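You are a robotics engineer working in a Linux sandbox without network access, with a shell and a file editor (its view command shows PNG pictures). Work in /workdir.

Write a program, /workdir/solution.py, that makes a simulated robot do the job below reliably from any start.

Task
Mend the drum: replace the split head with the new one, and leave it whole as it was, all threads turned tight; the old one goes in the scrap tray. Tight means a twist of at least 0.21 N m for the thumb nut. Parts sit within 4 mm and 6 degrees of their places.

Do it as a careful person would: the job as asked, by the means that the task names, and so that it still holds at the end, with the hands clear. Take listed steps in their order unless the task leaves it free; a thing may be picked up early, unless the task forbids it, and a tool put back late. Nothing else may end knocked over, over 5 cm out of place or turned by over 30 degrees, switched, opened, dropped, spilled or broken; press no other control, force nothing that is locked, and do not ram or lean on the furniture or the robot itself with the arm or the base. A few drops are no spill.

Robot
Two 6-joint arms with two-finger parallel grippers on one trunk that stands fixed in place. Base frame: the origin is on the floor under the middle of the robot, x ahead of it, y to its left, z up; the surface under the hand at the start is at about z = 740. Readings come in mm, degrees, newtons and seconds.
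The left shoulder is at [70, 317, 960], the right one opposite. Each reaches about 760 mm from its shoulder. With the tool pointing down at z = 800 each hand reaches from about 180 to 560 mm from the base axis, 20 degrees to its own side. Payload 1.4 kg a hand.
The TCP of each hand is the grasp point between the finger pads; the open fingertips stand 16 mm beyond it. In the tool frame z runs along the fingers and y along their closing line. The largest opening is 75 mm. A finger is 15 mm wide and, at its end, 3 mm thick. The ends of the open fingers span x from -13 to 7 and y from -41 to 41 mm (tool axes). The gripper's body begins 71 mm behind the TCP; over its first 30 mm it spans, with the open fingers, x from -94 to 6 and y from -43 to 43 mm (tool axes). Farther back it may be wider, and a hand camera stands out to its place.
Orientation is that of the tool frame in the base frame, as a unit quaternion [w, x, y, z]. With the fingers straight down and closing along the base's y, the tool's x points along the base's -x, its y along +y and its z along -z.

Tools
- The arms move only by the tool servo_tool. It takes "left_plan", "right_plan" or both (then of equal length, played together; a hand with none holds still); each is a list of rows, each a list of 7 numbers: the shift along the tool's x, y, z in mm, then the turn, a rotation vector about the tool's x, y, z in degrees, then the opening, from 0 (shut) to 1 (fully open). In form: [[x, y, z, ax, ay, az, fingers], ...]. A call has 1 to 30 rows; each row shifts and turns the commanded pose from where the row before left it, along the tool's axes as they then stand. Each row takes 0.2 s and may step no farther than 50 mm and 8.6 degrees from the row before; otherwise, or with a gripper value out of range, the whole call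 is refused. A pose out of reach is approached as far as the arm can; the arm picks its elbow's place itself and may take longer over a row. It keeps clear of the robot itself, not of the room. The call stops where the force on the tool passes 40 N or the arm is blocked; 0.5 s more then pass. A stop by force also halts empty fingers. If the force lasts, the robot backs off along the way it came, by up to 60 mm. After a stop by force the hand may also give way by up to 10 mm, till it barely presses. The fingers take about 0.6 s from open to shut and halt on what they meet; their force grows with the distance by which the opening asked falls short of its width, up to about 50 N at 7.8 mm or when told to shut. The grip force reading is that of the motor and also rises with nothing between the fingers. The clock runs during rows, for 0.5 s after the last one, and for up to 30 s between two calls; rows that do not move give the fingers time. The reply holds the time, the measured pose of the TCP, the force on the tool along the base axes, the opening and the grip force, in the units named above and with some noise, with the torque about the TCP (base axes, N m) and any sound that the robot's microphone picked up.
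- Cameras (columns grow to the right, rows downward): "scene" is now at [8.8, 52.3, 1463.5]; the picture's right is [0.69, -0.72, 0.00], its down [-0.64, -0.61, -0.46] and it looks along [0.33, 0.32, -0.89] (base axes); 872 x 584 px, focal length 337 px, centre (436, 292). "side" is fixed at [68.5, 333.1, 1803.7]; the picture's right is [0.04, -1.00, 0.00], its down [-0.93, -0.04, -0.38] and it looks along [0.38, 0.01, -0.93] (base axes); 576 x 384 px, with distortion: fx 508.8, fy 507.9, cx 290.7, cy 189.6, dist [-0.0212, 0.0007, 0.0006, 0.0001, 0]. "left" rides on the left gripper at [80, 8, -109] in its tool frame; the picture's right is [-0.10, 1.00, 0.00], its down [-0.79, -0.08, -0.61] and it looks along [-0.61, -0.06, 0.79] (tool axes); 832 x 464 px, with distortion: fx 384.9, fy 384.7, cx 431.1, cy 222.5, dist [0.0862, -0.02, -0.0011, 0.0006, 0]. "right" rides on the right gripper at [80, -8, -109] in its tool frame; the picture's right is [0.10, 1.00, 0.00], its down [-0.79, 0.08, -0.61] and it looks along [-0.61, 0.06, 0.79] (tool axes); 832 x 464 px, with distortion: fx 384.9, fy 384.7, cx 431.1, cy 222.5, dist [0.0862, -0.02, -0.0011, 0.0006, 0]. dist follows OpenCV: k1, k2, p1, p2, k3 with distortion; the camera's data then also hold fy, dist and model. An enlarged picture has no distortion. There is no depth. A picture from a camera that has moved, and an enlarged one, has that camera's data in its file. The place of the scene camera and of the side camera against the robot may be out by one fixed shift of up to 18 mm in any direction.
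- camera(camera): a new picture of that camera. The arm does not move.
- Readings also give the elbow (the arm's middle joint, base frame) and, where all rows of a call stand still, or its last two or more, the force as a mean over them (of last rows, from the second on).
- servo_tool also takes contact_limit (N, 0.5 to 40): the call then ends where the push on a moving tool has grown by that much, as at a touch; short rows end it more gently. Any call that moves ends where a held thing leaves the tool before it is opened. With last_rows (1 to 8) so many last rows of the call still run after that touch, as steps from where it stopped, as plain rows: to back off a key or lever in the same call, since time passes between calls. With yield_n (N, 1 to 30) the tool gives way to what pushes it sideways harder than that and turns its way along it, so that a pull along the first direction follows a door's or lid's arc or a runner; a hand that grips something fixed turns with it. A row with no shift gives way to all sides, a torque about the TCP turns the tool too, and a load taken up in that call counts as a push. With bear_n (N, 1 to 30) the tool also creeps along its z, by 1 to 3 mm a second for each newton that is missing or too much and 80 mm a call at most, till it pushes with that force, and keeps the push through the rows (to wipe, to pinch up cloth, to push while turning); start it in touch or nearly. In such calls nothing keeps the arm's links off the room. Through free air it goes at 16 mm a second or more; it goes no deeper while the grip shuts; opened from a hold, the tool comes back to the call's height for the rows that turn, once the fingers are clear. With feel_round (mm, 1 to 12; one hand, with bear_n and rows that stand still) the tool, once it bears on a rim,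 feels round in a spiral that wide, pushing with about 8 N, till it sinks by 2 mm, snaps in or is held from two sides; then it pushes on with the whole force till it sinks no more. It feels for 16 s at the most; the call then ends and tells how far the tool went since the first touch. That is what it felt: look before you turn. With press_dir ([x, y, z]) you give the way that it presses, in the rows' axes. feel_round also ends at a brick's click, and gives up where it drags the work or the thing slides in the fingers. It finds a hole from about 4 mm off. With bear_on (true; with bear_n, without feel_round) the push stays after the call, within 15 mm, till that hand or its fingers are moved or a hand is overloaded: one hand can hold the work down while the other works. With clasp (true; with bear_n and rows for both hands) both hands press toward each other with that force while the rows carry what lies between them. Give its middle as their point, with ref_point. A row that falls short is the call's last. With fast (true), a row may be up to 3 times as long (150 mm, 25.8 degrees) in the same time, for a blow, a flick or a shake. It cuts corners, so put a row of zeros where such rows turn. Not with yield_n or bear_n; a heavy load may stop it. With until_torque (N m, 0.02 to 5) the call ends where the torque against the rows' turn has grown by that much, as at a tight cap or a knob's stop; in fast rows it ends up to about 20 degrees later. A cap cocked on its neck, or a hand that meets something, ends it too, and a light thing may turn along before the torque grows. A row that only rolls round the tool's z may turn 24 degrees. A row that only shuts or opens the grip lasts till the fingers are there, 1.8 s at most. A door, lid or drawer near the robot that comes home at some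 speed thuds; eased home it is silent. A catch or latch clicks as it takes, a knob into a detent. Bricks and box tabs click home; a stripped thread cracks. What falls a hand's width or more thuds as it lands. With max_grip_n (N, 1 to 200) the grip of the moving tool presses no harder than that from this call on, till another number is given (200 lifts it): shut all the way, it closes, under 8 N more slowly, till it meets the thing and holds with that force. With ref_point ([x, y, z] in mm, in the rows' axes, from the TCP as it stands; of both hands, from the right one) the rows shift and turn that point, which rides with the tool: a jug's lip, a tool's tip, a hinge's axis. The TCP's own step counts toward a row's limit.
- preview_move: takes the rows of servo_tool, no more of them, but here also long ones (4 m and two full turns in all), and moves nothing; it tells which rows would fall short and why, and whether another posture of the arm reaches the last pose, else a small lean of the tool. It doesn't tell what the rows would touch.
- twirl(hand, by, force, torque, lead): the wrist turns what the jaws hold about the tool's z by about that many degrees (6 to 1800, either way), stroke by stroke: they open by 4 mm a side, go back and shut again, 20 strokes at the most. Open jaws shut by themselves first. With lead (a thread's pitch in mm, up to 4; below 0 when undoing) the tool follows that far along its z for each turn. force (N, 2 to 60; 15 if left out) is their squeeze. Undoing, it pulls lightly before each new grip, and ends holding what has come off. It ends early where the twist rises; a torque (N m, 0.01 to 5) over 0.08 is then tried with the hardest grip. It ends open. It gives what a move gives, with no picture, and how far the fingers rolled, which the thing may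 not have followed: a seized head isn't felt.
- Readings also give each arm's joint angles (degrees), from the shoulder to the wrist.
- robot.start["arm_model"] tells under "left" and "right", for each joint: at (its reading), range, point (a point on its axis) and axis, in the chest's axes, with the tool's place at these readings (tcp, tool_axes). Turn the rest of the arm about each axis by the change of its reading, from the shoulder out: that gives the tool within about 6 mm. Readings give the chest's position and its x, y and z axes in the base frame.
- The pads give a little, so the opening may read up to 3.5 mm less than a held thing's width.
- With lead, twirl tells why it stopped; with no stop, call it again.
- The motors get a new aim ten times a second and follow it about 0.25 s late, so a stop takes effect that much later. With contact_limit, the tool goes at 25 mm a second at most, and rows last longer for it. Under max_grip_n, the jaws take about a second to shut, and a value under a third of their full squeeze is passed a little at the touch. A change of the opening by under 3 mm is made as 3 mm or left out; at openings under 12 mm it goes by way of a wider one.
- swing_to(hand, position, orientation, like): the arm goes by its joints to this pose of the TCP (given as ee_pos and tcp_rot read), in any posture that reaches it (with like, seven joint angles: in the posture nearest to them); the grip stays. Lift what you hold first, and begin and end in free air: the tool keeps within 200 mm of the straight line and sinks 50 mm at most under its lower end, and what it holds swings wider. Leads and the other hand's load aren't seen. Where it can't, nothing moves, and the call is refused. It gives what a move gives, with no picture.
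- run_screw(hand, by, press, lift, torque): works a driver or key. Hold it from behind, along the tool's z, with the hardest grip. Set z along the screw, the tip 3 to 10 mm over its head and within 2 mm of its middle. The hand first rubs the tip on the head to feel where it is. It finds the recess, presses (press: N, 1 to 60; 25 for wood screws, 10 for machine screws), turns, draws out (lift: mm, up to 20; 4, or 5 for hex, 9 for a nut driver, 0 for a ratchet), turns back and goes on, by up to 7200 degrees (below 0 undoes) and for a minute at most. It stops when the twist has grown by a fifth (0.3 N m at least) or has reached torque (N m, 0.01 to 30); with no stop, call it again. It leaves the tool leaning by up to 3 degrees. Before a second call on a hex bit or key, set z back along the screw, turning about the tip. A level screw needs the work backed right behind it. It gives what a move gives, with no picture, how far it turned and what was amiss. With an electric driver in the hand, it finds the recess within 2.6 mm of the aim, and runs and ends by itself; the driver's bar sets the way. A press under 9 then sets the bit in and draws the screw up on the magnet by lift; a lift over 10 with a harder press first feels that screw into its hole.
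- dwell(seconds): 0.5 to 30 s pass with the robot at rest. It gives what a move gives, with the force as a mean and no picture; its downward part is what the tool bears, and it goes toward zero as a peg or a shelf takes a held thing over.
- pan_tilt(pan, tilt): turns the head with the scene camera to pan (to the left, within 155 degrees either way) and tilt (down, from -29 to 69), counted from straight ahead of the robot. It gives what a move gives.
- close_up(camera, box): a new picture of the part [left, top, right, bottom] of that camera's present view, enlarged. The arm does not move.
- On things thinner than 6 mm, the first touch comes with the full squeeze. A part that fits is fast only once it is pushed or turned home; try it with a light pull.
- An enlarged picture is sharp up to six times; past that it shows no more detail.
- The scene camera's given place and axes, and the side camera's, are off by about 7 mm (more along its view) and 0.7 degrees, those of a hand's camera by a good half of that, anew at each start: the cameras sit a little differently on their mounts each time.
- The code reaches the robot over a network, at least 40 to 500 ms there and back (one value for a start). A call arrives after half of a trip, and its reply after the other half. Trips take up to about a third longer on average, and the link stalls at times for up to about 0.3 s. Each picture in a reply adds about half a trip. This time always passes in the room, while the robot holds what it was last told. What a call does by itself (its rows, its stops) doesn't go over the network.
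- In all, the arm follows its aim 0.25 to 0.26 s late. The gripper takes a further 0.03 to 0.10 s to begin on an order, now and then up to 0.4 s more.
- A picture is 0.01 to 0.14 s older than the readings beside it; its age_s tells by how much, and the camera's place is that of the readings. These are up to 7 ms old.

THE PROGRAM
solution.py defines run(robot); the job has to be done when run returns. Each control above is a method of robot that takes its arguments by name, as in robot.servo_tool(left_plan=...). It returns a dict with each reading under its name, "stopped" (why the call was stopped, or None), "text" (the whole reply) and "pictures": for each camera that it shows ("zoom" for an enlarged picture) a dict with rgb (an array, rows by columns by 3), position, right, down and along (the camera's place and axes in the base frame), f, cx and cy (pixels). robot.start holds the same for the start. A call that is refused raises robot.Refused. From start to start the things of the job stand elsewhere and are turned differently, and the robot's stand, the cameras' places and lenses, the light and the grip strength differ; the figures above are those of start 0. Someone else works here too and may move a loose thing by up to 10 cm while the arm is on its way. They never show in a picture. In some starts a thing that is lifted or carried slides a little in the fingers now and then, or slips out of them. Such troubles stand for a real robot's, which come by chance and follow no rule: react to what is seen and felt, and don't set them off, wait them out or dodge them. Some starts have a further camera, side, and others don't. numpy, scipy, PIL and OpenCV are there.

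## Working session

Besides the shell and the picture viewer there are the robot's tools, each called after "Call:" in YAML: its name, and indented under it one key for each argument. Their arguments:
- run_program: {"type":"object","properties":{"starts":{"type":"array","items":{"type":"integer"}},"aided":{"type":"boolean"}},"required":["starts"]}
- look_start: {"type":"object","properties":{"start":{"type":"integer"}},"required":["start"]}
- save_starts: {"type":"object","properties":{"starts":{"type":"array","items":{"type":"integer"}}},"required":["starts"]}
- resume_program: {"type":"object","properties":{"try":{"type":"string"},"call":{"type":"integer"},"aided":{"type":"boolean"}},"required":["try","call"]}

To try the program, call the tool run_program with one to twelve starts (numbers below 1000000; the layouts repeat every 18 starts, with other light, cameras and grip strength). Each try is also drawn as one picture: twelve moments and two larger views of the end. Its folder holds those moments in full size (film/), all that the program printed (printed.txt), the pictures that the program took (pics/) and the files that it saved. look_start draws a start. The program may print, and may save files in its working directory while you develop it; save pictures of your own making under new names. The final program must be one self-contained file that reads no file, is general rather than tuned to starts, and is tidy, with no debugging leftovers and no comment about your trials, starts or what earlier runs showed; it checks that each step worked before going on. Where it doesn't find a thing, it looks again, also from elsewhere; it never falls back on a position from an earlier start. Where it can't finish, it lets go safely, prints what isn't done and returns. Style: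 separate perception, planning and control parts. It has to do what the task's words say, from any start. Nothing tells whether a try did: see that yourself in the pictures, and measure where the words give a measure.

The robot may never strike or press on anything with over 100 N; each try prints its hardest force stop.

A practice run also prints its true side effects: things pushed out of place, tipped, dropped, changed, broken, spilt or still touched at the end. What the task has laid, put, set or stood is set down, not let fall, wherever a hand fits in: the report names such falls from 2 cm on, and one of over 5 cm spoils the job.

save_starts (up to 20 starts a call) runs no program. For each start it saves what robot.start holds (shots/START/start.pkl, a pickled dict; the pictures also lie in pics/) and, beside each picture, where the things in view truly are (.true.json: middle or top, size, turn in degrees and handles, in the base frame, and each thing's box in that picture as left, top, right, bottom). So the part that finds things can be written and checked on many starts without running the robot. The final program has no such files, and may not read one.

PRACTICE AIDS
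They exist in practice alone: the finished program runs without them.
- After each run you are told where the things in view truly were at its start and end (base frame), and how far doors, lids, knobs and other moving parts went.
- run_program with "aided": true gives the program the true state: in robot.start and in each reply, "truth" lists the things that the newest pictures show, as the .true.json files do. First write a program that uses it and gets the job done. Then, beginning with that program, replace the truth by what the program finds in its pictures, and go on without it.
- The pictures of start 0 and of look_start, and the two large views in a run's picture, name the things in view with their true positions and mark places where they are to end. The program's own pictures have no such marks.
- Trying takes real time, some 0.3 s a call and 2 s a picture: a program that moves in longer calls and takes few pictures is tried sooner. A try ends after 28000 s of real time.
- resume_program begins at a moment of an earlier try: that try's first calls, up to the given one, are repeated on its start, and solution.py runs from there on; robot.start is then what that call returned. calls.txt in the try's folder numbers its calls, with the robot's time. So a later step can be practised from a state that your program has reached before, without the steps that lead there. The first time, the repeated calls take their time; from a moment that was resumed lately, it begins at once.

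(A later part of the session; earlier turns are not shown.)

```bash
cd /workdir && cat src/40_world.py src/45_plans.py
```

```text
# ======================================================================================
# Planning: what stands where, and how far an arm keeps from it
# ======================================================================================

PARKED = np.array([75.0, -17, 15, 72, 0, 0])            # of the left arm; the right one is its mirror image


def corner_distance(beside, above):
    """Signed distance from a prism, given the distances from its side and from its end."""
    return np.hypot(np.maximum(beside, 0), np.maximum(above, 0)) + np.minimum(np.maximum(beside, above), 0)


class World:
    """All that is known of the table and the parts. A part is fitted to the drum, stands somewhere, is held or is lost."""

    def __init__(self):
        self.estimator = Estimator()
        self.table = self.leaflet = None                    # top views of the distance to the edge of each
        self.surveyed = None                                # where the drum stood in those top views
        self.fitted = dict(AS_FOUND)                        # name: pose in the drum's frame
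        self.standing = {}                                  # name: height of its underside over the table
        self.lost = {}                                      # name: pose at which it was last held
        self.touched = False                                # whether a hand was at the drum since it was last seen

    def place(self, name, height=0.0):
        return self.estimator.place(name, height)

    def stand(self, name, T, level=0.0, sigma=(3, 3, 2)):
        self.estimator.put(name, T, sigma)
        self.standing[name] = level

    def remove(self, name):
        self.fitted.pop(name, None)
        self.standing.pop(name, None)

    def touch(self):
        self.estimator.doubt("drum", 2, 1)
        self.touched = True

    def rod(self, i, height=0.0, drum="drum"):
        return (self.place(drum) @ rod_pose(i, height))[:3, 3]

    def astray(self):
        """The drum's pose against the place where it belongs."""
        return inv(self.place("home")) @ self.place("drum")

    def on_map(self, P):
        return P - self.place("survey")[:3, 3] + self.surveyed

    def ground(self, point):
        """The height at which a part that is let go over a point comes to lie."""
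        if "rest" in self.standing and flat_distance(point, self.place("rest")[:3, 3]) < 25:
            return NEW_HEAD_LEVEL
        return TRAY_FLOOR if np.abs(apply(inv(self.place("tray")), point)[:2]).max() < TRAY_HALF else 0.0

    def cylinders(self):
        """(name, foot, radius, height) of upright cylinders that hold the round things."""
        middle, hoop_on = self.place("drum")[:3, 3], "hoop" in self.fitted
        out = [("drum", middle, HEAD_RADIUS, HEAD_SEAT + HEAD_HEIGHT)]
        out += [("fitted hoop", middle, HEAD_RADIUS, HOOP_SEAT + HOOP_HEIGHT)] * hoop_on
        for i, nut in enumerate(NUTS):
            foot = self.rod(i)
            out += [("lug", foot, 10, 46), (f"rod {i}", foot, 4, ROD_TOP)] + [("fitted hoop", foot, 13, NUT_SEAT)] * hoop_on
            if nut in self.fitted:
                out.append((f"knob {i}", foot, KNOB_RADIUS, self.fitted[nut][2, 3] + NUT_HEIGHT))
        return out + [(name, self.place(name)[:3, 3], SHAPES[name].radius, level + SHAPES[name].height)
                      for name, level in self.standing.items()]

    def clearance(self, balls, ignore=()):
        """The gap between each ball (x, y, z, radius) and the nearest obstacle."""
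        def prism(side, top, bottom=-np.inf):
            return corner_distance(side, np.maximum(z - top, bottom - z))

        P, z = balls[..., :3], balls[..., 2]
        gap = prism(np.maximum(P[..., 0] - PLATE[1, 0], np.abs(P[..., 1]) - PLATE[1, 1]), PLATE[1, 2], PLATE[0, 2]) - 8
        gap = np.minimum(gap, prism(np.hypot(P[..., 0], P[..., 1]) - 90, 1600))
        if "table" not in ignore:
            gap = np.minimum(gap, z - TABLE)
        if self.leaflet is not None:
            gap = np.minimum(gap, prism(TopView.lookup(self.leaflet, self.on_map(P)), TABLE + LEAFLET_HEIGHT) - 15)
        if "tray" in self.estimator.slots and "tray" not in ignore:
            wall = np.abs(np.abs(apply(inv(self.place("tray")), P)[..., :2]).max(-1) - TRAY_HALF + 2.5) - 2.5
            gap = np.minimum(gap, prism(wall, TABLE + TRAY_HEIGHT))
        for name, foot, radius, height in self.cylinders() if "drum" in self.estimator.slots else []:
            if name not in ignore:
                gap = np.minimum(gap, prism(np.hypot(P[..., 0] - foot[0], P[..., 1] - foot[1]) - radius, TABLE + height))
        return gap - balls[..., 3]


def hand_balls(width):
    """Balls (x, y, z, radius) in the tool's frame that stand for the fingers, the gripper and its camera."""
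    levels, backs, thick = np.array(Fingers.SECTIONS)[::-1].T
    balls = []
    for z in (16, 9, 2, -5, -11, -18, -26, -36, -48, -62):
        back = np.interp(z, levels, backs)
        balls += [(x, s * (width / 2 + np.interp(z, levels, thick)), z, 0)
                  for x in np.linspace(back, 6, int((6 - back) / 16) + 2) for s in (-1, 1)]
    balls += [(x, y, z, 0) for x in (-94, -44, 6) for y in (-44, 0, 44) for z in (-71, -101)]
    return np.array(balls + [(-44, 0, -125, 38), (-44, 0, -160, 38), (30, 0, -135, 18), (80, 0, -112, 31)], float)


def rim_balls(shape, T):
    return np.column_stack([apply(T, shape.rim), np.zeros(len(shape.rim))])


class Reach:
    """Which poses one arm can take and how clear of everything it then is."""

    HAND = np.array([(-4, 0, 2, 16), (-12, 0, -20, 26), (-28, 0, -46, 40), (-44, 0, -88, 62), (-44, 0, -135, 48),
                     (30, 0, -130, 28), (80, 0, -112, 35)], float)

    def __init__(self, world, side, kin):
        self.world, self.side, self.kin = world, side, kin
        self.load = np.zeros((0, 4))                        # balls of a held thing in the tool's frame
        self.other_arm = np.zeros((0, 4))

    def joints(self, T):
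        return self.world.estimator.joints(self.side, T)

    def tool(self, q):
        return self.world.estimator.tool(self.side, q)

    def balls(self, q, width, load=None):
        """Balls in the base frame for the hand, its load and the forearm, at rows of joint values."""
        T = self.tool(q)
        hand = np.vstack([hand_balls(width), self.load if load is None else load])
        _, elbow, first, wrist = self.kin.frames(q)[0]
        links = np.stack([wrist, first, (2 * first + elbow) / 3, (first + 2 * elbow) / 3, elbow], -2)
        P = np.concatenate([hand[:, :3] @ np.swapaxes(T[..., :3, :3], -1, -2) + T[..., None, :3, 3], links], -2)
        radii = np.broadcast_to(np.r_[hand[:, 3], 44, 44, 40, 40, 45], P.shape[:-1])
        return np.concatenate([P, radii[..., None]], -1)

    def bulk(self, q):
        """(centres, radii) of balls that fill the whole arm, for what it hides from the scene camera."""
        T, points = self.tool(q), self.kin.frames(q)[0]
        hand = self.HAND[:, :3] @ np.swapaxes(T[..., :3, :3], -1, -2) + T[..., None, :3, 3]
        links = [np.linspace(a, b, n, axis=-2) for a, b, n in zip(points[:-1], points[1:], (6, 7, 3))]
        return np.concatenate([hand, *links], -2), np.r_[self.HAND[:, 3], np.full(16, 44)]

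    def hidden_share(self, poses, points, eye):
        """For each tool pose, the share of some points that the arm hides from an eye."""
        centres, radii = self.bulk(self.joints(np.asarray(poses)))
        rays = (eye - points) / np.linalg.norm(eye - points, axis=-1, keepdims=True)
        beside = np.linalg.norm(np.cross(centres[..., None, :] - points, rays), axis=-1)
        return (beside < radii[:, None]).any(-2).mean(-1)

    def room(self, q, width, ignore=(), load=None, margin=3.0):
        """Least gap for each row of joint values; far below zero where they are out of reach."""
        q = np.asarray(q)
        gaps = np.full(q.shape[:-1], -999.0)
        ok = self.kin.margin(q) > margin
        if ok.any():
            balls = self.balls(q[ok], width, load)
            gap = self.world.clearance(balls, ignore)
            for x in self.other_arm:
                gap = np.minimum(gap, np.linalg.norm(balls[..., :3] - x[:3], axis=-1) - balls[..., 3] - x[3])
            hand, upper_arm = balls[:, :-5], np.linspace(self.kin.base, balls[:, -1, :3], 4)[:3, :, None]
            own = np.linalg.norm(hand[..., :3] - upper_arm, axis=-1).min(0) - hand[..., 3] - 50
            gaps[ok] = np.minimum(gap.min(-1), own.min(-1))
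        return gaps

    def ease(self, poses, width, ignore=(), load=None):
        """How freely the arm takes each tool pose: its gap to things and to its joints' limits, 15 at the most."""
        q = self.joints(np.asarray(poses))
        return np.minimum(np.minimum(self.room(q, width, ignore, load), self.kin.margin(q) - 2), 15)

    def route(self, start, goal, width):
        """Joint values to pass through on a clear way from start to goal; None if no way is found."""
        for gap in (20.0, 10.0, 3.0):
            stops = Router(self, start, goal, width, gap).find()
            note('   route', stops and len(stops) - 2, 20 - gap)  #DBG
            if stops:
                return stops[1:]
        return None


class Router:
    """Finds a way in joint space that keeps a gap to everything; near its ends it may be as close as they are."""

    WEIGHTS = np.array([1, 1, 1, 0.5, 0.5, 0.35])

    def __init__(self, reach, start, goal, width, gap):
        self.reach, self.kin, self.width, self.gap = reach, reach.kin, width, gap
        self.ends = np.array([start, goal])
        self.end_rooms = reach.room(self.ends, width, margin=-20)
        self.end_places = self.kin.forward(self.ends)[:, :3, 3]
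        self.margin = min(self.kin.margin(self.ends).min() - 1, 2)

    def clear(self, q):
        away = np.linalg.norm(self.kin.forward(q)[..., None, :3, 3] - self.end_places, axis=-1)
        need = np.minimum((self.end_rooms - 3 + 0.2 * away).min(-1), self.gap)
        return self.reach.room(q, self.width, margin=self.margin) >= need

    def passable(self, *stops):
        return all(self.clear(np.linspace(a, b, int(np.abs(b - a).max() / 2.5) + 6)).all() for a, b in zip(stops[:-1], stops[1:]))

    def lifted(self, q, rise):
        T = self.kin.forward(q)
        inward = -direction(heading(T[:3, 3] - self.kin.base))
        for pull in (0, 40, 80, 140, -40, -80) if rise else ():
            high = self.kin.inverse(shift(*(rise * UP + pull * inward)) @ T)
            if self.kin.margin(high) > 2:
                return [high]
        return []

    def find(self):
        start, goal = self.ends
        for a, b in sorted(itertools.product((0, 40, 90, 160), repeat=2), key=sum):
            stops = [start, *self.lifted(start, a), *self.lifted(goal, b), goal]
            if self.passable(*stops):
                return stops
        stops = self.search()
        return stops and self.shortened(stops)

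    def search(self):
        """Grow a random tree of ways from each end until the two meet."""
        rng = np.random.default_rng(0)
        trees = [[[end]] + [[end, q] for q in self.lifted(end, 40) if self.passable(end, q)] for end in self.ends]

        def nearest(tree, targets):
            gaps = np.linalg.norm((targets[:, None] - [way[-1] for way in tree]) * self.WEIGHTS, axis=-1)
            return [tree[k] for k in gaps.argmin(1)], gaps.min(1)

        for _ in range(60):
            noise = rng.normal(0, (25, 35, 35, 12, 15, 60), (40, 6)) * rng.random((40, 1))
            noise[:, 3] -= noise[:, 1] + noise[:, 2]
            targets = self.ends[0] + rng.random((40, 1)) * (self.ends[1] - self.ends[0]) + noise
            for tree in trees:
                ways, gaps = nearest(tree, targets)
                tips = np.array([way[-1] for way in ways])
                steps = np.linspace(tips, tips + (targets - tips) * np.minimum(12 / gaps, 1)[:, None], 7)[1:]
                tree += [way + [q] for way, q, ok in zip(ways, steps[-1], self.clear(steps).all(0)) if ok]
            ways, gaps = nearest(trees[1], np.array([way[-1] for way in trees[0][-60:]]))
            for k in np.argsort(gaps)[:3]:
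                first, second = trees[0][-60:][k], ways[k]
                if self.passable(first[-1], second[-1]):
                    return first + second[::-1]
        return None

    def shortened(self, stops):
        out, k = [stops[0]], 0
        while k < len(stops) - 1:
            k = next((j for j in range(len(stops) - 1, k + 1, -1) if self.passable(stops[k], stops[j])), k + 1)
            out.append(stops[k])
        return out


# ======================================================================================
# Planning: grips, strokes and parking places
# ======================================================================================

PINCH = np.array([-1.0, 0.0, 10.0])     # where the pads take a small thing, in the tool's frame
TIPS = np.array([0.5, 0.0, 16.0])       # the middle between the fingertips
KNOB_GRIP = 32.7                        # height of the pinch over a nut's foot
NUT_CLEAR = 42.0                        # opening at which the fingers pass round a knob
ASIDE = (0, -25, 25, -50, 50, -80, 80)  # turns of a hand away from its arm's own line, the handiest first


def nut_grip(foot, azimuth, lean):
    return shift(*(foot + KNOB_GRIP * UP)) @ tool_turn(azimuth, lean) @ shift(*-PINCH)


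class Strokes:
    """How a nut is turned: by which arm, at what lean of the hand, and between which azimuths."""

    def __init__(self, side, lean, lo, hi):
        self.side, self.lean, self.lo, self.hi = side, lean, lo, hi
        self.middle, self.span = (lo + hi) / 2, hi - lo


def plan_pick(world, reach, name, lean):
    """The azimuth at which a hand takes a standing nut best; None if it cannot."""
    foot = world.place(name, world.standing[name])[:3, 3]
    azimuths = heading(foot - reach.kin.base) + np.array(ASIDE)
    poses = np.array([nut_grip(foot, azimuth, lean) for azimuth in azimuths])
    ease = np.minimum(reach.ease(poses, 55, [name, "table"]), reach.ease(shift(z=30) @ poses, 55, [name]))
    return azimuths[np.argmax(ease > min(ease.max() - 1, 10))] if ease.max() > 2 else None


def plan_strokes(world, reaches, i, leans=(0, 8, 16, 24, 30, 36, -10)):
    """The longest stroke on the nut of one rod, with a hand as upright as can be; None if there is none.
    A nut that stands on the table has to be picked up at the same lean."""
    options = []
    for reach, lean in itertools.product(reaches, leans):
        if NUTS[i] in world.standing and plan_pick(world, reach, NUTS[i], lean) is None:
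            continue
        azimuths = heading(world.rod(i) - reach.kin.base) + np.arange(-105, 106, 5.0)
        ok = np.ones(len(azimuths), bool)
        for height, slack in ((NUT_SEAT, 0), (NUT_SEAT, 12), (NUT_SEAT + 24, 0)):
            foot = world.rod(i, height) + slack * direction(azimuths.mean())
            q = reach.joints(np.array([nut_grip(foot, a, lean) for a in azimuths]))
            ok &= reach.room(q, NUT_CLEAR, [f"rod {i}", f"knob {i}"], margin=5) > 1.5
        ends = np.flatnonzero(np.diff(np.r_[0, ok, 0])).reshape(-1, 2)
        options += [Strokes(reach.side, lean, azimuths[a], azimuths[b - 1]) for a, b in ends if b - a > 8]
    return max(options, key=lambda s: s.span - 1.5 * abs(s.lean), default=None)


def plan_nut_order(world, reaches, side, rods, crosswise=False):
    """An order of the rods that changes arms least often, beginning with the arm on the given side."""
    sides = {i: getattr(plan_strokes(world, reaches, i), "side", None) for i in rods}

    def cost(order):
        used = [side, *(sides[i] for i in order)]
        crossing = len(order) < 4 or abs(order[0] - order[1]) == 2
        return sum(a != b for a, b in zip(used[:-1], used[1:])) + 9 * (crosswise and not crossing)
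    return min(itertools.permutations(rods), key=cost)


def plan_view(reach, mount, target, turned=0.0, distance=250.0, lean=10.0):
    """Joint values from which the hand's camera has the target beyond its fingertips; None if there are none.
    turned counts from the arm's own line to the target."""
    sight, line = rotvec((0, -28, 0)) @ UP, heading(target - reach.kin.base)
    options = [(abs(a) / 15 + abs(b - lean) / 10 + abs(d) / 25, tool_turn(line + turned + a, b), distance + d)
               for a in (0, -20, 20, -45, 45) for b in (-10, 0, 10, 20, 30, 40, 50, 60) for d in (0, -30, 30, -60, 60, 110)]
    options.sort(key=lambda option: option[0])
    q = reach.joints(np.array([shift(*(target - apply(R, mount[:3, 3] + d * sight))) @ R for _, R, d in options]))
    good = np.flatnonzero(reach.room(q, 75) > 20)
    return q[good[0]] if len(good) else None


def free_places(world, radius, height, near, keep_out=np.zeros((0, 4))):
    """Bare places on the table for a round thing, the handiest first; keep_out holds balls that the arms need."""
    places = np.dstack([TopView.GRID, np.full(TopView.CELLS, TABLE)])[::3, ::3].reshape(-1, 3)
    edge = TopView.lookup(world.table, world.on_map(places)) - radius
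    bare = (edge > 12) & (np.abs(apply(inv(world.place("tray")), places)).max(1) > TRAY_HALF)
    places, edge = places[bare], edge[bare]
    gap = world.clearance(np.column_stack([places + 15 * UP, np.full(len(places), radius)]), ["table"]) - 35
    for x in keep_out[keep_out[:, 2] - keep_out[:, 3] < TABLE + height + 40]:
        beside = np.hypot(*(places - x[:3]).T[:2]) - radius
        gap = np.minimum(gap, corner_distance(beside - 15, x[2] - TABLE - height) - x[3] - 12)
    cost = np.linalg.norm(places - near, axis=1) - 3 * np.minimum(edge, 70) - 3 * np.minimum(gap, 30) - 12 * np.minimum(gap, 0)
    return places[gap > -25][np.argsort(cost[gap > -25])]


def spots(reach, places, grips, width, ignore=(), apart=80.0):
    """Yields places where a held thing can be set down, well apart, each with the tool pose for it.
    grips(place) lists the tool poses to choose from."""
    places = places[np.linalg.norm(places - reach.kin.base, axis=1) < 760]
    while len(places):
        poses = np.array(grips(places[0]))
        ease = np.minimum(reach.ease(poses, width, ["table", *ignore]), reach.ease(shift(z=50) @ poses, width, ignore))
        if ease.max() > 8:
            yield places[0], poses[np.argmax(ease > min(ease.max() - 1, 12))]
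        places = places[np.linalg.norm(places - places[0], axis=1) > (apart if ease.max() > 8 else 15)]


# --- the hoop

HOOP_CLEAR = 24.0                       # opening at which the fingers pass on both sides of the hoop's wall
FITTED = ("drum", "fitted hoop", *(f"knob {i}" for i in range(4)))


def hoop_grips(lean):
    """Tool poses in the hoop's frame that pinch its wall from above between two ears, the best first."""
    at = shift(HOOP_WALL, 0, 10.5 + 5 * np.sin(np.radians(lean)))
    return np.array([quarter @ turn(z=45 + aside) @ at @ tool_turn(way, lean) @ shift(*-TIPS)
                     for aside in (0, -15, 15) for way in (90, -90) for quarter in QUARTERS])


def hoop_ease(reach, poses, ignore):
    return np.minimum(reach.ease(poses, HOOP_CLEAR, ignore), reach.ease(shift(z=45) @ poses, HOOP_CLEAR, ignore))


def hoop_merit(world, reach, poses, eye):
    """How well tool poses suit the hoop on the drum: they are free, and the scene camera sees past the arm."""
    ease = hoop_ease(reach, poses, FITTED)
    hidden = reach.hidden_share(shift(z=25) @ poses, apply(world.place("drum", ROD_TOP), HOOP.rim), eye)
    return np.where(ease > 5, ease - 30 * hidden, -np.inf)


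def quarter_merits(world, reach, grips, eye):
    """The merit of each grip for each quarter turn of the hoop on the drum; its former turn is preferred."""
    drum = world.place("drum", HOOP_SEAT)
    return np.array([hoop_merit(world, reach, drum @ quarter @ grips, eye) - 8 * (k > 0) for k, quarter in enumerate(QUARTERS)])


def plan_hoop_quarter(world, reach, grip, eye):
    return QUARTERS[quarter_merits(world, reach, grip[None], eye).argmax()]


def plan_hoop_take(world, reaches, eye):
    """(side, grip) for taking the hoop from where it lies in order to put it on the drum; None if no arm can."""
    if "hoop" in world.fitted:
        hoop, ignore = world.place("drum", HOOP_SEAT), FITTED
    else:
        hoop, ignore = world.place("hoop", world.standing["hoop"]), ("table", "hoop")
    options = []
    for reach, lean in itertools.product(reaches, (0, 15, 30)):
        grips = hoop_grips(lean)
        ease = hoop_ease(reach, hoop @ grips, ignore)
        merit = quarter_merits(world, reach, grips, eye).max(0) + np.minimum(ease, 10) - np.arange(len(grips)) / 16
        merit[ease < 3] = -np.inf
        options.append((merit.max() - lean / 3, reach.side, grips[merit.argmax()]))
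    best = max(options, key=lambda option: option[0])
    note('  hoop take', best[0], best[1])  #DBG
    return best[1:] if best[0] > -np.inf else None


# --- the heads

class SideGrip:
    """A hand that points at a head from the side and a little from above, one finger over its edge and one under it."""

    def __init__(self, side, roll, azimuth, pitch):
        self.side, self.roll, self.azimuth, self.pitch = side, roll, azimuth, pitch
        self.ahead, self.turn = direction(azimuth), tool_turn(azimuth, 90 - pitch, roll)

    def edge(self, centre):
        return centre - HEAD_RADIUS * self.ahead

    def pose(self, edge, depth, width):
        """The tool pose that has a point on the lower pad, so far behind its tip, at an opening."""
        return shift(*edge) @ self.turn @ shift(-TIPS[0], np.sign(self.turn[2, 1]) * width / 2, depth - TIPS[2])


HEAD_CLEAR = 34.0                       # opening at which the fingers pass round a head's edge
HEAD_WAYS = (("drum", "tray"), ("rest", "drum"))
SHALLOW, DEEP = 8.0, 18.0               # how far the lower finger reaches under a head on the shell, and on its rest


def tray_edge(world, grip):
    """Where the near edge of a head lies when the head is at the tray's far side."""
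    tray = world.place("tray", TRAY_FLOOR)
    room = (TRAY_HALF - 10 - HEAD_RADIUS) / np.abs(grip.ahead @ tray[:3, :2]).max()
    return grip.edge(tray[:3, 3] + room * grip.ahead)


def head_stations(world, where, grip):
    """The tool poses that the hand passes through as it takes or leaves a head, and what it may touch there."""
    if where == "drum":
        edge, ignore = grip.edge(world.place("drum", HEAD_SEAT)[:3, 3]), FITTED
        steps = (-4, SHALLOW), (-4, -20), (25, -25), (160 * np.sin(np.radians(grip.pitch)) + 20, DEEP)
    elif where == "rest":
        edge, ignore = grip.edge(world.place("new head", NEW_HEAD_LEVEL)[:3, 3]), ("new head", *FITTED[1:])
        steps = (-4, DEEP), (-4, -20), (25, -25), (70, DEEP)
    else:
        edge, ignore = tray_edge(world, grip), FITTED[1:]
        steps = (2 * HEAD_RADIUS * np.sin(np.radians(grip.pitch)) + 35, SHALLOW), (25, SHALLOW), (32, -12), (70, -12)
    return [grip.pose(edge + rise * UP, depth, HEAD_CLEAR) for rise, depth in steps], ignore


def plan_side_grip(world, reach, roll, where):
    """(cost, grip) of the flattest free side grip at the drum, the rest or the tray."""
    best = np.inf, None
    for pitch in {"drum": (10, 14, 18, 22, 26), "rest": (10, 14, 18, 22), "tray": (20, 26, 32, 38, 44, 50)}[where]:
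        grips = [SideGrip(reach.side, roll, azimuth, pitch) for azimuth in range(-150, 151, 3)]
        stations = [head_stations(world, where, grip) for grip in grips]
        ease = reach.ease([poses for poses, _ in stations], HEAD_CLEAR, stations[0][1]).min(1)
        ease = np.minimum(ease, (np.roll(ease, 1) + ease + np.roll(ease, -1)).clip(0) / 3 + 1)
        cost = pitch / (3 if where == "tray" else 1) - 1.5 * min(ease.max(), 9)
        if ease.max() > 2.5 and cost < best[0]:
            best = cost, grips[ease.argmax()]
        if ease.max() >= 9:
            break
    return best


def plan_head_move(world, reaches, source, target):
    """(cost, grip, grip): the side grips of one arm at the two ends of a head's way; None where there are none."""
    options = [(999.0, None, None)]
    for reach, roll in itertools.product(reaches, (-90, 90)):
        cost, take = plan_side_grip(world, reach, roll, source)
        if take:
            more, leave = plan_side_grip(world, reach, roll, target)
            options.append((cost + more, take, leave))
    return min(options, key=lambda option: option[0])


def head_room(world, reaches):
    """Balls for the room that the hands and the heads will need as the heads are changed."""
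    balls = [np.zeros((0, 4))]
    for way in HEAD_WAYS:
        for where, grip in zip(way, filter(None, plan_head_move(world, reaches, *way)[1:])):
            reach = next(reach for reach in reaches if reach.side == grip.side)
            balls += list(reach.balls(reach.joints(np.array(head_stations(world, where, grip)[0])), HEAD_CLEAR))
            note('  head plan', where, grip.side, grip.roll, grip.azimuth, grip.pitch)  #DBG
    return np.vstack(balls)


def hoop_spots(world, reach, grip):
    """Yields poses of the hoop on the table at which a hand with this grip can set it down."""
    places = free_places(world, EAR_REACH - 12, HOOP_HEIGHT, world.place("drum")[:3, 3])
    for _, T in spots(reach, places, lambda place: [upright(*place, yaw) @ grip for yaw in range(0, 360, 20)], HOOP_CLEAR):
        yield T @ inv(grip)


def plan_hoop(world, reaches, eye):
    """(side, grip, the hoop's pose on the table) for parking the hoop where it least hinders the change of heads."""
    options = []
    for reach in reaches:
        for lean in (0, 15, 30):
            grips = hoop_grips(lean)
            merit = hoop_merit(world, reach, world.place("drum", HOOP_SEAT) @ grips, eye) - np.arange(len(grips)) / 16
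            if merit.max() == -np.inf:
                continue
            for rank, spot in enumerate(itertools.islice(hoop_spots(world, reach, grips[merit.argmax()]), 3)):
                world.stand("hoop's place", spot)
                hindrance = sum(plan_head_move(world, reaches, *way)[0] for way in HEAD_WAYS)
                world.remove("hoop's place")
                options.append((hindrance + 2 * rank + lean / 3 - merit.max() / 2, reach.side, grips[merit.argmax()], spot))
            if any(option[1] == reach.side for option in options) and min(option[0] for option in options) < 16:
                break
    note('  hoop options', [(round(o[0]), o[1][0], o[3][:2, 3].round()) for o in options])  #DBG
    return min(options, key=lambda option: option[0])[1:] if options else None
```

```bash
cd /workdir && cat src/50_arm.py src/60_eyes.py
```

```text
# ======================================================================================
# Control: the arms and the head
# ======================================================================================

class Unfinished(Exception):
    """The job cannot go on; the text says why."""


class Mishap(Exception):
    """A step did not go as planned; the robot looks again before it repeats the step."""


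class SceneCamera:
    """The camera on the robot's head."""

    name = "scene"
    NOISE = np.array([0.3, 0.3, 0.6, 0.1, 0.1, 0.08])

    def __init__(self, robot):
        self.robot, self.lens = robot, Picture(robot.start["pictures"]["scene"])
        self.first = self.angles = np.array(robot.start["head pan, tilt"], float)
        self.given = self.lens.pose

    def turn_to(self, pan, tilt):
        self.robot.pan_tilt(pan=float(pan), tilt=float(tilt))
        self.angles = np.array([pan, tilt])
        self.given = turn(z=pan - self.first[0]) @ self.lens.pose @ turn(x=self.first[1] - tilt)

    def face(self, point):
        tilt = min(np.degrees(np.arctan2(self.given[2, 3] - point[2], np.hypot(*point[:2]) - 50)), 68)
        if np.hypot(*((self.angles - (heading(point), tilt)) * (np.cos(np.radians(tilt)), 1))) > 10:
            self.turn_to(heading(point), tilt)

    def picture(self, box=None):
        if box is None:
            pic = head_picture(self.robot.camera(camera=self.name)["pictures"][self.name])
        else:
            pic = head_picture(self.robot.close_up(camera=self.name, box=box)["pictures"]["zoom"])
        self.given = pic.pose
        return pic


class Arm:
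    """Moves a hand to true poses: it undoes the estimated errors and leads each joint by its friction."""

    FRICTION = np.array([0.25, 0.6, 0.7, 0.4, 0.35, 0.35])
    FULL_WIDTH = 75.0
    NOISE = np.array([0.12, 0.12, 0.12, 0.05, 0.05, 0.05])

    def __init__(self, robot, name, world):
        self.robot, self.name, self.estimator = robot, name, world.estimator
        self.kin = Kinematics(robot.start, name)
        self.estimator.add_arm(name, self.kin)
        self.reach = Reach(world, name, self.kin)
        self.q = None
        self._read(robot.start)
        self.command, self.aim, self.way = self.q.copy(), self.q.copy(), np.zeros(6)
        self.friction, self.sag = self.FRICTION.copy(), np.zeros(6)
        self.opening = self.width
        self.lens = Picture(robot.start["pictures"][name])
        self.given_mounts = [inv(self.kin.forward(self.q)) @ self.lens.pose]
        self.mount = self.given_mounts[0]
        self.load = self.load_pose = None               # name of the held part, and its pose in the tool's frame

    def _read(self, reply):
        prefix = self.name + "_"
        R = Rotation.from_quat(np.roll(reply[prefix + "tcp_rot"], -1)).as_matrix()
        q = self.kin.inverse(pose(R, reply[prefix + "ee_pos"]))
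        if self.q is not None:
            self.estimator.arm_moved(self.name, q - self.q)
        self.q, self.width = q, reply[prefix + "grip_width"]
        self.torque = np.array(reply[prefix + "torque"])
        self.reply, self.force = reply, np.array(reply[prefix + "force"])  #DBG

    @property
    def tool(self):
        return self.estimator.tool(self.name, self.q)

    @property
    def camera(self):
        return self.tool @ self.mount

    def joints(self, T):
        return self.estimator.joints(self.name, T)

    def miss(self, T):
        """Where the hand is, seen from a pose that it was sent to."""
        return (inv(T) @ self.tool)[:3, 3]

    def hold(self, name, T):
        self.load, self.load_pose, self.reach.load = name, T, rim_balls(SHAPES[name], T)

    def unload(self):
        self.load, self.load_pose, self.reach.load = None, None, np.zeros((0, 4))

    def picture(self, box=None, masked=True):
        """A picture from the hand's camera; the joint values are brought up to that moment."""
        if box is None:
            pic = Picture(self.robot.camera(camera=self.name)["pictures"][self.name])
        else:
            pic = Picture(self.robot.close_up(camera=self.name, box=box)["pictures"]["zoom"])
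        first = self.given_mounts[0]
        self.given_mounts.append(inv(self.kin.forward(self.q)) @ pic.pose)
        given = first @ twist(np.median([untwist(inv(first) @ T) for T in self.given_mounts[-40:]], axis=0))
        self.q = self.kin.inverse(pic.pose @ inv(given))
        if masked:
            for hull in Fingers(self.width).hulls():
                pic.block(apply(inv(self.mount), hull))
        return pic

    def _send(self, commands, opening, **options):
        """Play commanded joint values as rows; returns whether a torque that was asked for ended them."""
        if np.isnan(commands).any():
            raise Mishap(f"a pose is beyond the {self.name} arm's reach")
        most = 3.0 if options.get("fast") else 1.0
        rows, ends, at = [], [], self.kin.forward(self.command)
        for goal in self.kin.forward(np.array(commands)):
            step = untwist(inv(at) @ goal)
            count = int(max(np.linalg.norm(step[:3]) / 49, np.linalg.norm(step[3:]) / 8.55) / most) + 1
            for k in range(count, 0, -1):
                step = np.round(untwist(inv(at) @ goal) / k, 8)
                at = at @ twist(step)
                rows.append([*step.tolist(), float(np.clip(opening / self.FULL_WIDTH, 0, 1))])
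                ends.append(at)
        for i in range(0, len(rows), 30):
            try:
                reply = self.robot.servo_tool(**{self.name + "_plan": rows[i:i + 30]}, **options)
            except self.robot.Refused as refusal:
                raise Mishap(f"a move was refused: {refusal}") from refusal
            self._read(reply)
            self.command, self.opening = self.kin.inverse(ends[i:i + 30][-1]), opening
            stopped = reply["stopped"] or ("out of reach" if "out of reach" in reply["text"] else None)
            if stopped:
                self.command, self.aim, self.way = self.q.copy(), self.q.copy(), np.zeros(6)
                if "torque grew" in stopped:
                    return True
                raise Mishap(stopped)
        return False

    def play(self, path, opening=None, free=False, **options):
        """Follow read joint values, each joint led by its friction in the way that it is going; a new opening is
        set first. A move through free air also tells how large that friction is."""
        if np.isnan(path).any():
            raise Mishap(f"a pose is beyond the {self.name} arm's reach")
        opening = self.opening if opening is None else opening
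        commands = [self.command] * (2 if opening < self.opening else int(opening > self.opening))
        trailing, run = self.q.copy() if free else self.aim.copy(), np.zeros(6)
        for q in path:
            way = np.where(np.abs(q - trailing) > 0.03, np.sign(q - trailing), self.way)
            run = np.where(way == self.way, run, 0) + 0.7 * np.abs(q - trailing)
            trailing += 0.7 * (q - trailing)
            self.way, self.aim = way, q
            commands.append(q + self.sag + way * self.friction)
        twisted = self._send(commands, opening, **options)
        if free:
            short = np.clip(self.aim - self.q, -0.6, 0.6) * (run > 0.8)
            self.sag = self.sag + 0.15 * short
            self.friction = np.clip(self.friction + 0.15 * short * self.way, 0.3 * self.FRICTION, 3 * self.FRICTION)
        return twisted

    def line(self, T, step=25.0, angle=6.0):
        """Read joint values along the straight way to a true pose."""
        start = self.estimator.tool(self.name, self.aim)
        move = untwist(inv(start) @ T)
        count = int(max(np.linalg.norm(move[:3]) / step, np.linalg.norm(move[3:]) / angle)) + 1
        return list(self.joints(np.array([between(start, T, (k + 1) / count) for k in range(count)])))

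    def glide(self, T, step=25.0, **options):
        """Go straight to a true pose, by steps of so many mm."""
        path = self.line(T, step)
        self.play(path + path[-1:], **options)

    def wind(self, T, drop, radius, turns):
        """Go down from a true pose on a narrow helix, so that a hole finds its pin."""
        shares = np.linspace(0, 1, 8 * turns + 1)[1:]
        poses = [shift(*(radius * min(3 * s, 1) * direction(360 * turns * s) - drop * s * UP)) @ T for s in shares]
        self.play(list(self.joints(np.array(poses + [shift(z=-drop) @ T] * 2))))

    def travel(self, goal, opening=None, step=35.0, angle=7.5, rest=2):
        """Go by the joints, on a clear way, to read joint values; each leg starts and ends gently."""
        opening = self.opening if opening is None else opening
        stops = None if np.isnan(goal).any() else self.reach.route(self.aim, goal, max(self.width, opening))
        if stops is None:
            raise Mishap(f"the {self.name} arm finds no clear way")
        path = [self.aim]
        for stop in stops:
            poses = self.kin.forward(np.linspace(path[-1], stop, 9))
            moves = np.array([untwist(inv(a) @ b) for a, b in zip(poses[:-1], poses[1:])])
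            count = int(8 * max(np.linalg.norm(moves[:, :3], axis=1).max() / step,
                                np.linalg.norm(moves[:, 3:], axis=1).max() / angle)) + 2
            path += list(path[-1] + np.outer(gentle_shares(count), stop - path[-1]))
        self.play(path[1:] + [goal] * rest, opening, free=True)

    def relax(self):
        """Stop pressing on anything: aim at where the hand is."""
        self.aim, self.way = self.q.copy(), np.zeros(6)
        self._send([self.q + self.sag], self.opening)

    def back_off(self):
        """Raise what is held a little; or open the empty fingers and draw them back."""
        if self.load:
            goals = [shift(z=np.clip(TABLE + 170 - self.tool[2, 3], 10, 40)) @ self.tool]
        else:
            self.grip(min(self.width + 16, self.FULL_WIDTH))
            goals = [self.tool @ shift(z=-30), shift(z=30) @ self.tool] * bool(self.tool[2, 3] < TABLE + 200)
        for T in goals:
            if self.kin.margin(self.joints(T)) > 0:
                self.glide(T, step=6)
                return

    def lower(self, T, most=12.0):
        """Go down to a true pose and on past it until the hand is held back; returns whether it was."""
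        for beyond in np.arange(6.0, most + 7, 4.0):
            self.glide(shift(z=-beyond) @ T, step=3)
            note('   lower', beyond, 'miss', self.tool[:3, 3] - T[:3, 3], 'F', self.force)  #DBG
            if self.tool[2, 3] - T[2, 3] + beyond > 5:
                return True
        return False

    def grip(self, opening):
        """Set the fingers' opening in mm with the arm at rest."""
        self._send([self.command], opening)


# ======================================================================================
# Perception in action: the cameras keep the world up to date
# ======================================================================================

class Eyes:
    """Takes pictures with the scene camera or a hand's camera, the viewer, and measures things in them."""

    DOUBTS = ((0.4, 0.2, 0.2), (6, 5, 0.27), (40, 15, 0.3))     # a thing's move in mm and degrees; support needed
    LOOSE = np.array([1.5, 1.5, 0.3, 0.2, 0.2, 0.7])            # play of the head and the hoop on the shell
    SLIP = {NUT: ((3, 0.5, 2, 0.7, 4, 0.1), PINCH), HOOP: ((3, 0.5, 2, 2, 3, 1.5), PINCH),
            HEAD: ((3, 1.5, 3, 4, 0.1, 2), TIPS)}               # how a held part may shift, and about which point

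    def __init__(self, world, scene, arms):
        self.world, self.estimator, self.scene, self.arms = world, world.estimator, scene, arms

    def view(self, viewer, centre=None, radius=0.0):
        """A picture without the robot's own parts, enlarged round a ball if one is given."""
        box = None
        if centre is not None:
            if viewer is self.scene:
                viewer.face(centre)
            box = viewer.lens.box_round(apply(inv(self.estimator.camera(viewer)), centre), radius)
        pic = viewer.picture(box)
        for arm in self.arms if viewer is self.scene else ():
            centres, radii = arm.reach.bulk(arm.q)
            pic.block_balls(apply(inv(self.estimator.camera(viewer)), centres), radii)
        return pic

    def view_of(self, viewer, name, margin=25.0):
        shape = SHAPES[name]
        if viewer is not self.scene and (shape is not NUT or margin > 50):
            return self.view(viewer)
        centre = self.world.place(name, self.world.standing.get(name, 0) + shape.height / 2)[:3, 3]
        return self.view(viewer, centre, shape.radius + margin)

    def _in_the_way(self, viewer, name):
        """(shape, pose in the camera's frame) of what may hide a thing."""
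        back, world = inv(self.estimator.camera(viewer)), self.world
        others = [(SHAPES[arm.load], back @ arm.tool @ arm.load_pose) for arm in self.arms if arm.load not in (None, name)]
        return others + [(drum_shape(world.fitted), back @ world.place("drum"))] * (name != "drum")

    def _hide_other_knobs(self, viewer, pic, name):
        back = inv(self.estimator.camera(viewer))
        knobs = [foot + (height - 7) * UP for other, foot, radius, height in self.world.cylinders()
                 if radius == KNOB_RADIUS and other != name]
        pic.block_balls(apply(back, np.reshape(knobs, (-1, 3))), np.full(len(knobs), KNOB_RADIUS + 4))

    def _measure(self, viewer, pic, name, shape, noise, doubts):
        """Fit a thing, allowing for ever larger moves until it is found well, and take the result in."""
        estimator, level = self.estimator, self.world.standing.get(name, 0.0)
        others, before = self._in_the_way(viewer, name), estimator.P
        best, after = None, before
        for mm, degrees, least in doubts:
            estimator.P = before.copy()
            estimator.doubt(name, mm, degrees)
            fit = locate(pic, shape, *estimator.expect(viewer, name, level, noise), others)
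            seen(self, viewer, name, pic, shape, fit, others, mm, level, noise)  #DBG
            if fit.holds(least) and (best is None or fit.merit > 1.15 * best.merit):
                best, after = fit, estimator.P
            if best and best.support > 0.36:
                break
        estimator.P = after
        if best:
            estimator.observe(viewer, name, level, noise, best)
        return best is not None

    def look(self, viewer, name, pic=None, doubts=DOUBTS):
        """Measure where a thing stands; returns whether it was seen."""
        pic, world = pic or self.view_of(viewer, name), self.world
        if name != "drum":
            if SHAPES[name] is NUT:
                self._hide_other_knobs(viewer, pic, name)
            return self._measure(viewer, pic, name, SHAPES[name], viewer.NOISE, doubts)
        before = world.astray()
        if not self._measure(viewer, pic, name, drum_shape(world.fitted), viewer.NOISE + self.LOOSE, doubts):
            return False
        self._measure(viewer, pic, name, drum_shape(world.fitted, muted=(HEAD, HOOP)), viewer.NOISE, ((0, 0, 0.3),))
        if not world.touched and flat_distance(before[:3, 3], world.astray()[:3, 3]) > 20:
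            self.estimator.mark("home", "drum")
        world.touched = False
        return True

    def confirm(self, arm, name):
        """Measure a thing that the hand has come to; it must still be about where it was."""
        level = self.world.standing.get(name, 0.0)
        before = inv(arm.tool) @ self.world.place(name, level)
        if not self.look(arm, name):
            raise Mishap(f"the {name} is not seen where it was")
        if flat_distance((arm.tool @ before)[:3, 3], self.world.place(name)[:3, 3]) > 20:
            raise Mishap(f"the {name} has moved")

    def check_load(self, arm, pic=None):
        """Measure how the held part sits between the fingers; it must still be there."""
        shape, (sigma, pivot) = SHAPES[arm.load], self.SLIP[SHAPES[arm.load]]
        if arm.width < arm.opening + 1:
            raise Mishap(f"the {arm.load} is not between the fingers")
        if pic is None:
            pic = self.view(arm, apply(arm.tool @ arm.load_pose, 20 * UP), 35) if shape is NUT else self.view(arm)
        centred = Group([(shape, shift(*-pivot) @ arm.load_pose)])
        fit = locate_held(pic, centred, inv(arm.mount) @ shift(*pivot), sigma)
        held(self, arm, pic, centred, fit, pivot)  #DBG
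        if fit.holds(0.33):
            arm.hold(arm.load, arm.mount @ fit.T @ shift(*-pivot) @ arm.load_pose)

    def sight(self, arm):
        """Measure the held part against the drum in one picture from the scene camera; returns whether it could."""
        pic = self.view(self.scene, self.world.place("drum", 75)[:3, 3], 135)
        self.look(self.scene, "drum", pic, self.DOUBTS[:2])
        camera = self.estimator.camera(self.scene)
        guess, others = inv(camera) @ arm.tool @ arm.load_pose, self._in_the_way(self.scene, arm.load)
        fit = locate_held(pic, SHAPES[arm.load], guess, (4, 4, 2, 2, 2, 2), others)
        sighted(self, arm, pic, guess, fit, others)  #DBG
        if fit.holds(0.3):
            arm.hold(arm.load, inv(arm.tool) @ camera @ fit.T)
        return fit.holds(0.3)

    def rod_tip(self, arm, i):
        """Where the tip of a rod is, from a picture that also shows the nut which the hand holds over it."""
        tip = self.world.rod(i, ROD_TOP)
        pic = self.view(arm, tip + 28 * UP, 42)
        self.check_load(arm, pic)
        guess, others = inv(arm.camera) @ shift(*tip), [(NUT, inv(arm.mount) @ arm.load_pose)]
        fit = locate(pic, ROD_TIP, guess, np.diag(np.square([2, 2, 0.3, 1.5, 1.5, 0.1])), others)
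        note('   tip', Logged.count, 'sup %.2f n %d' % (fit.support, fit.count), (arm.camera @ fit.T)[:3, 3] - tip)  #DBG
        overlay('t', pic, ROD_TIP, fit.T, others)  #DBG
        return (arm.camera @ fit.T)[:3, 3] if fit.holds(0.5) else tip

    def fitted_pose(self, viewer, name):
        """The pose in the drum's frame of a part that should sit on the drum; None if it is not seen there."""
        world = self.world
        pic = self.view_of(viewer, "drum")
        self.look(viewer, "drum", pic)
        drum = inv(self.estimator.camera(viewer)) @ world.place("drum")
        others = [(drum_shape({other: T for other, T in world.fitted.items() if other != name}), drum)]
        fit = locate_held(pic, SHAPES[name], drum @ world.fitted.get(name, SEATS[name]), (5, 5, 4, 3, 3, 1.5), others)
        note(' fitted', name, Logged.count, 'sup %.2f n %d' % (fit.support, fit.count), untwist(inv(drum @ SEATS[name]) @ fit.T))  #DBG
        overlay('f', pic, SHAPES[name], fit.T, others)  #DBG
        return inv(drum) @ fit.T if fit.holds(0.3) else None
```

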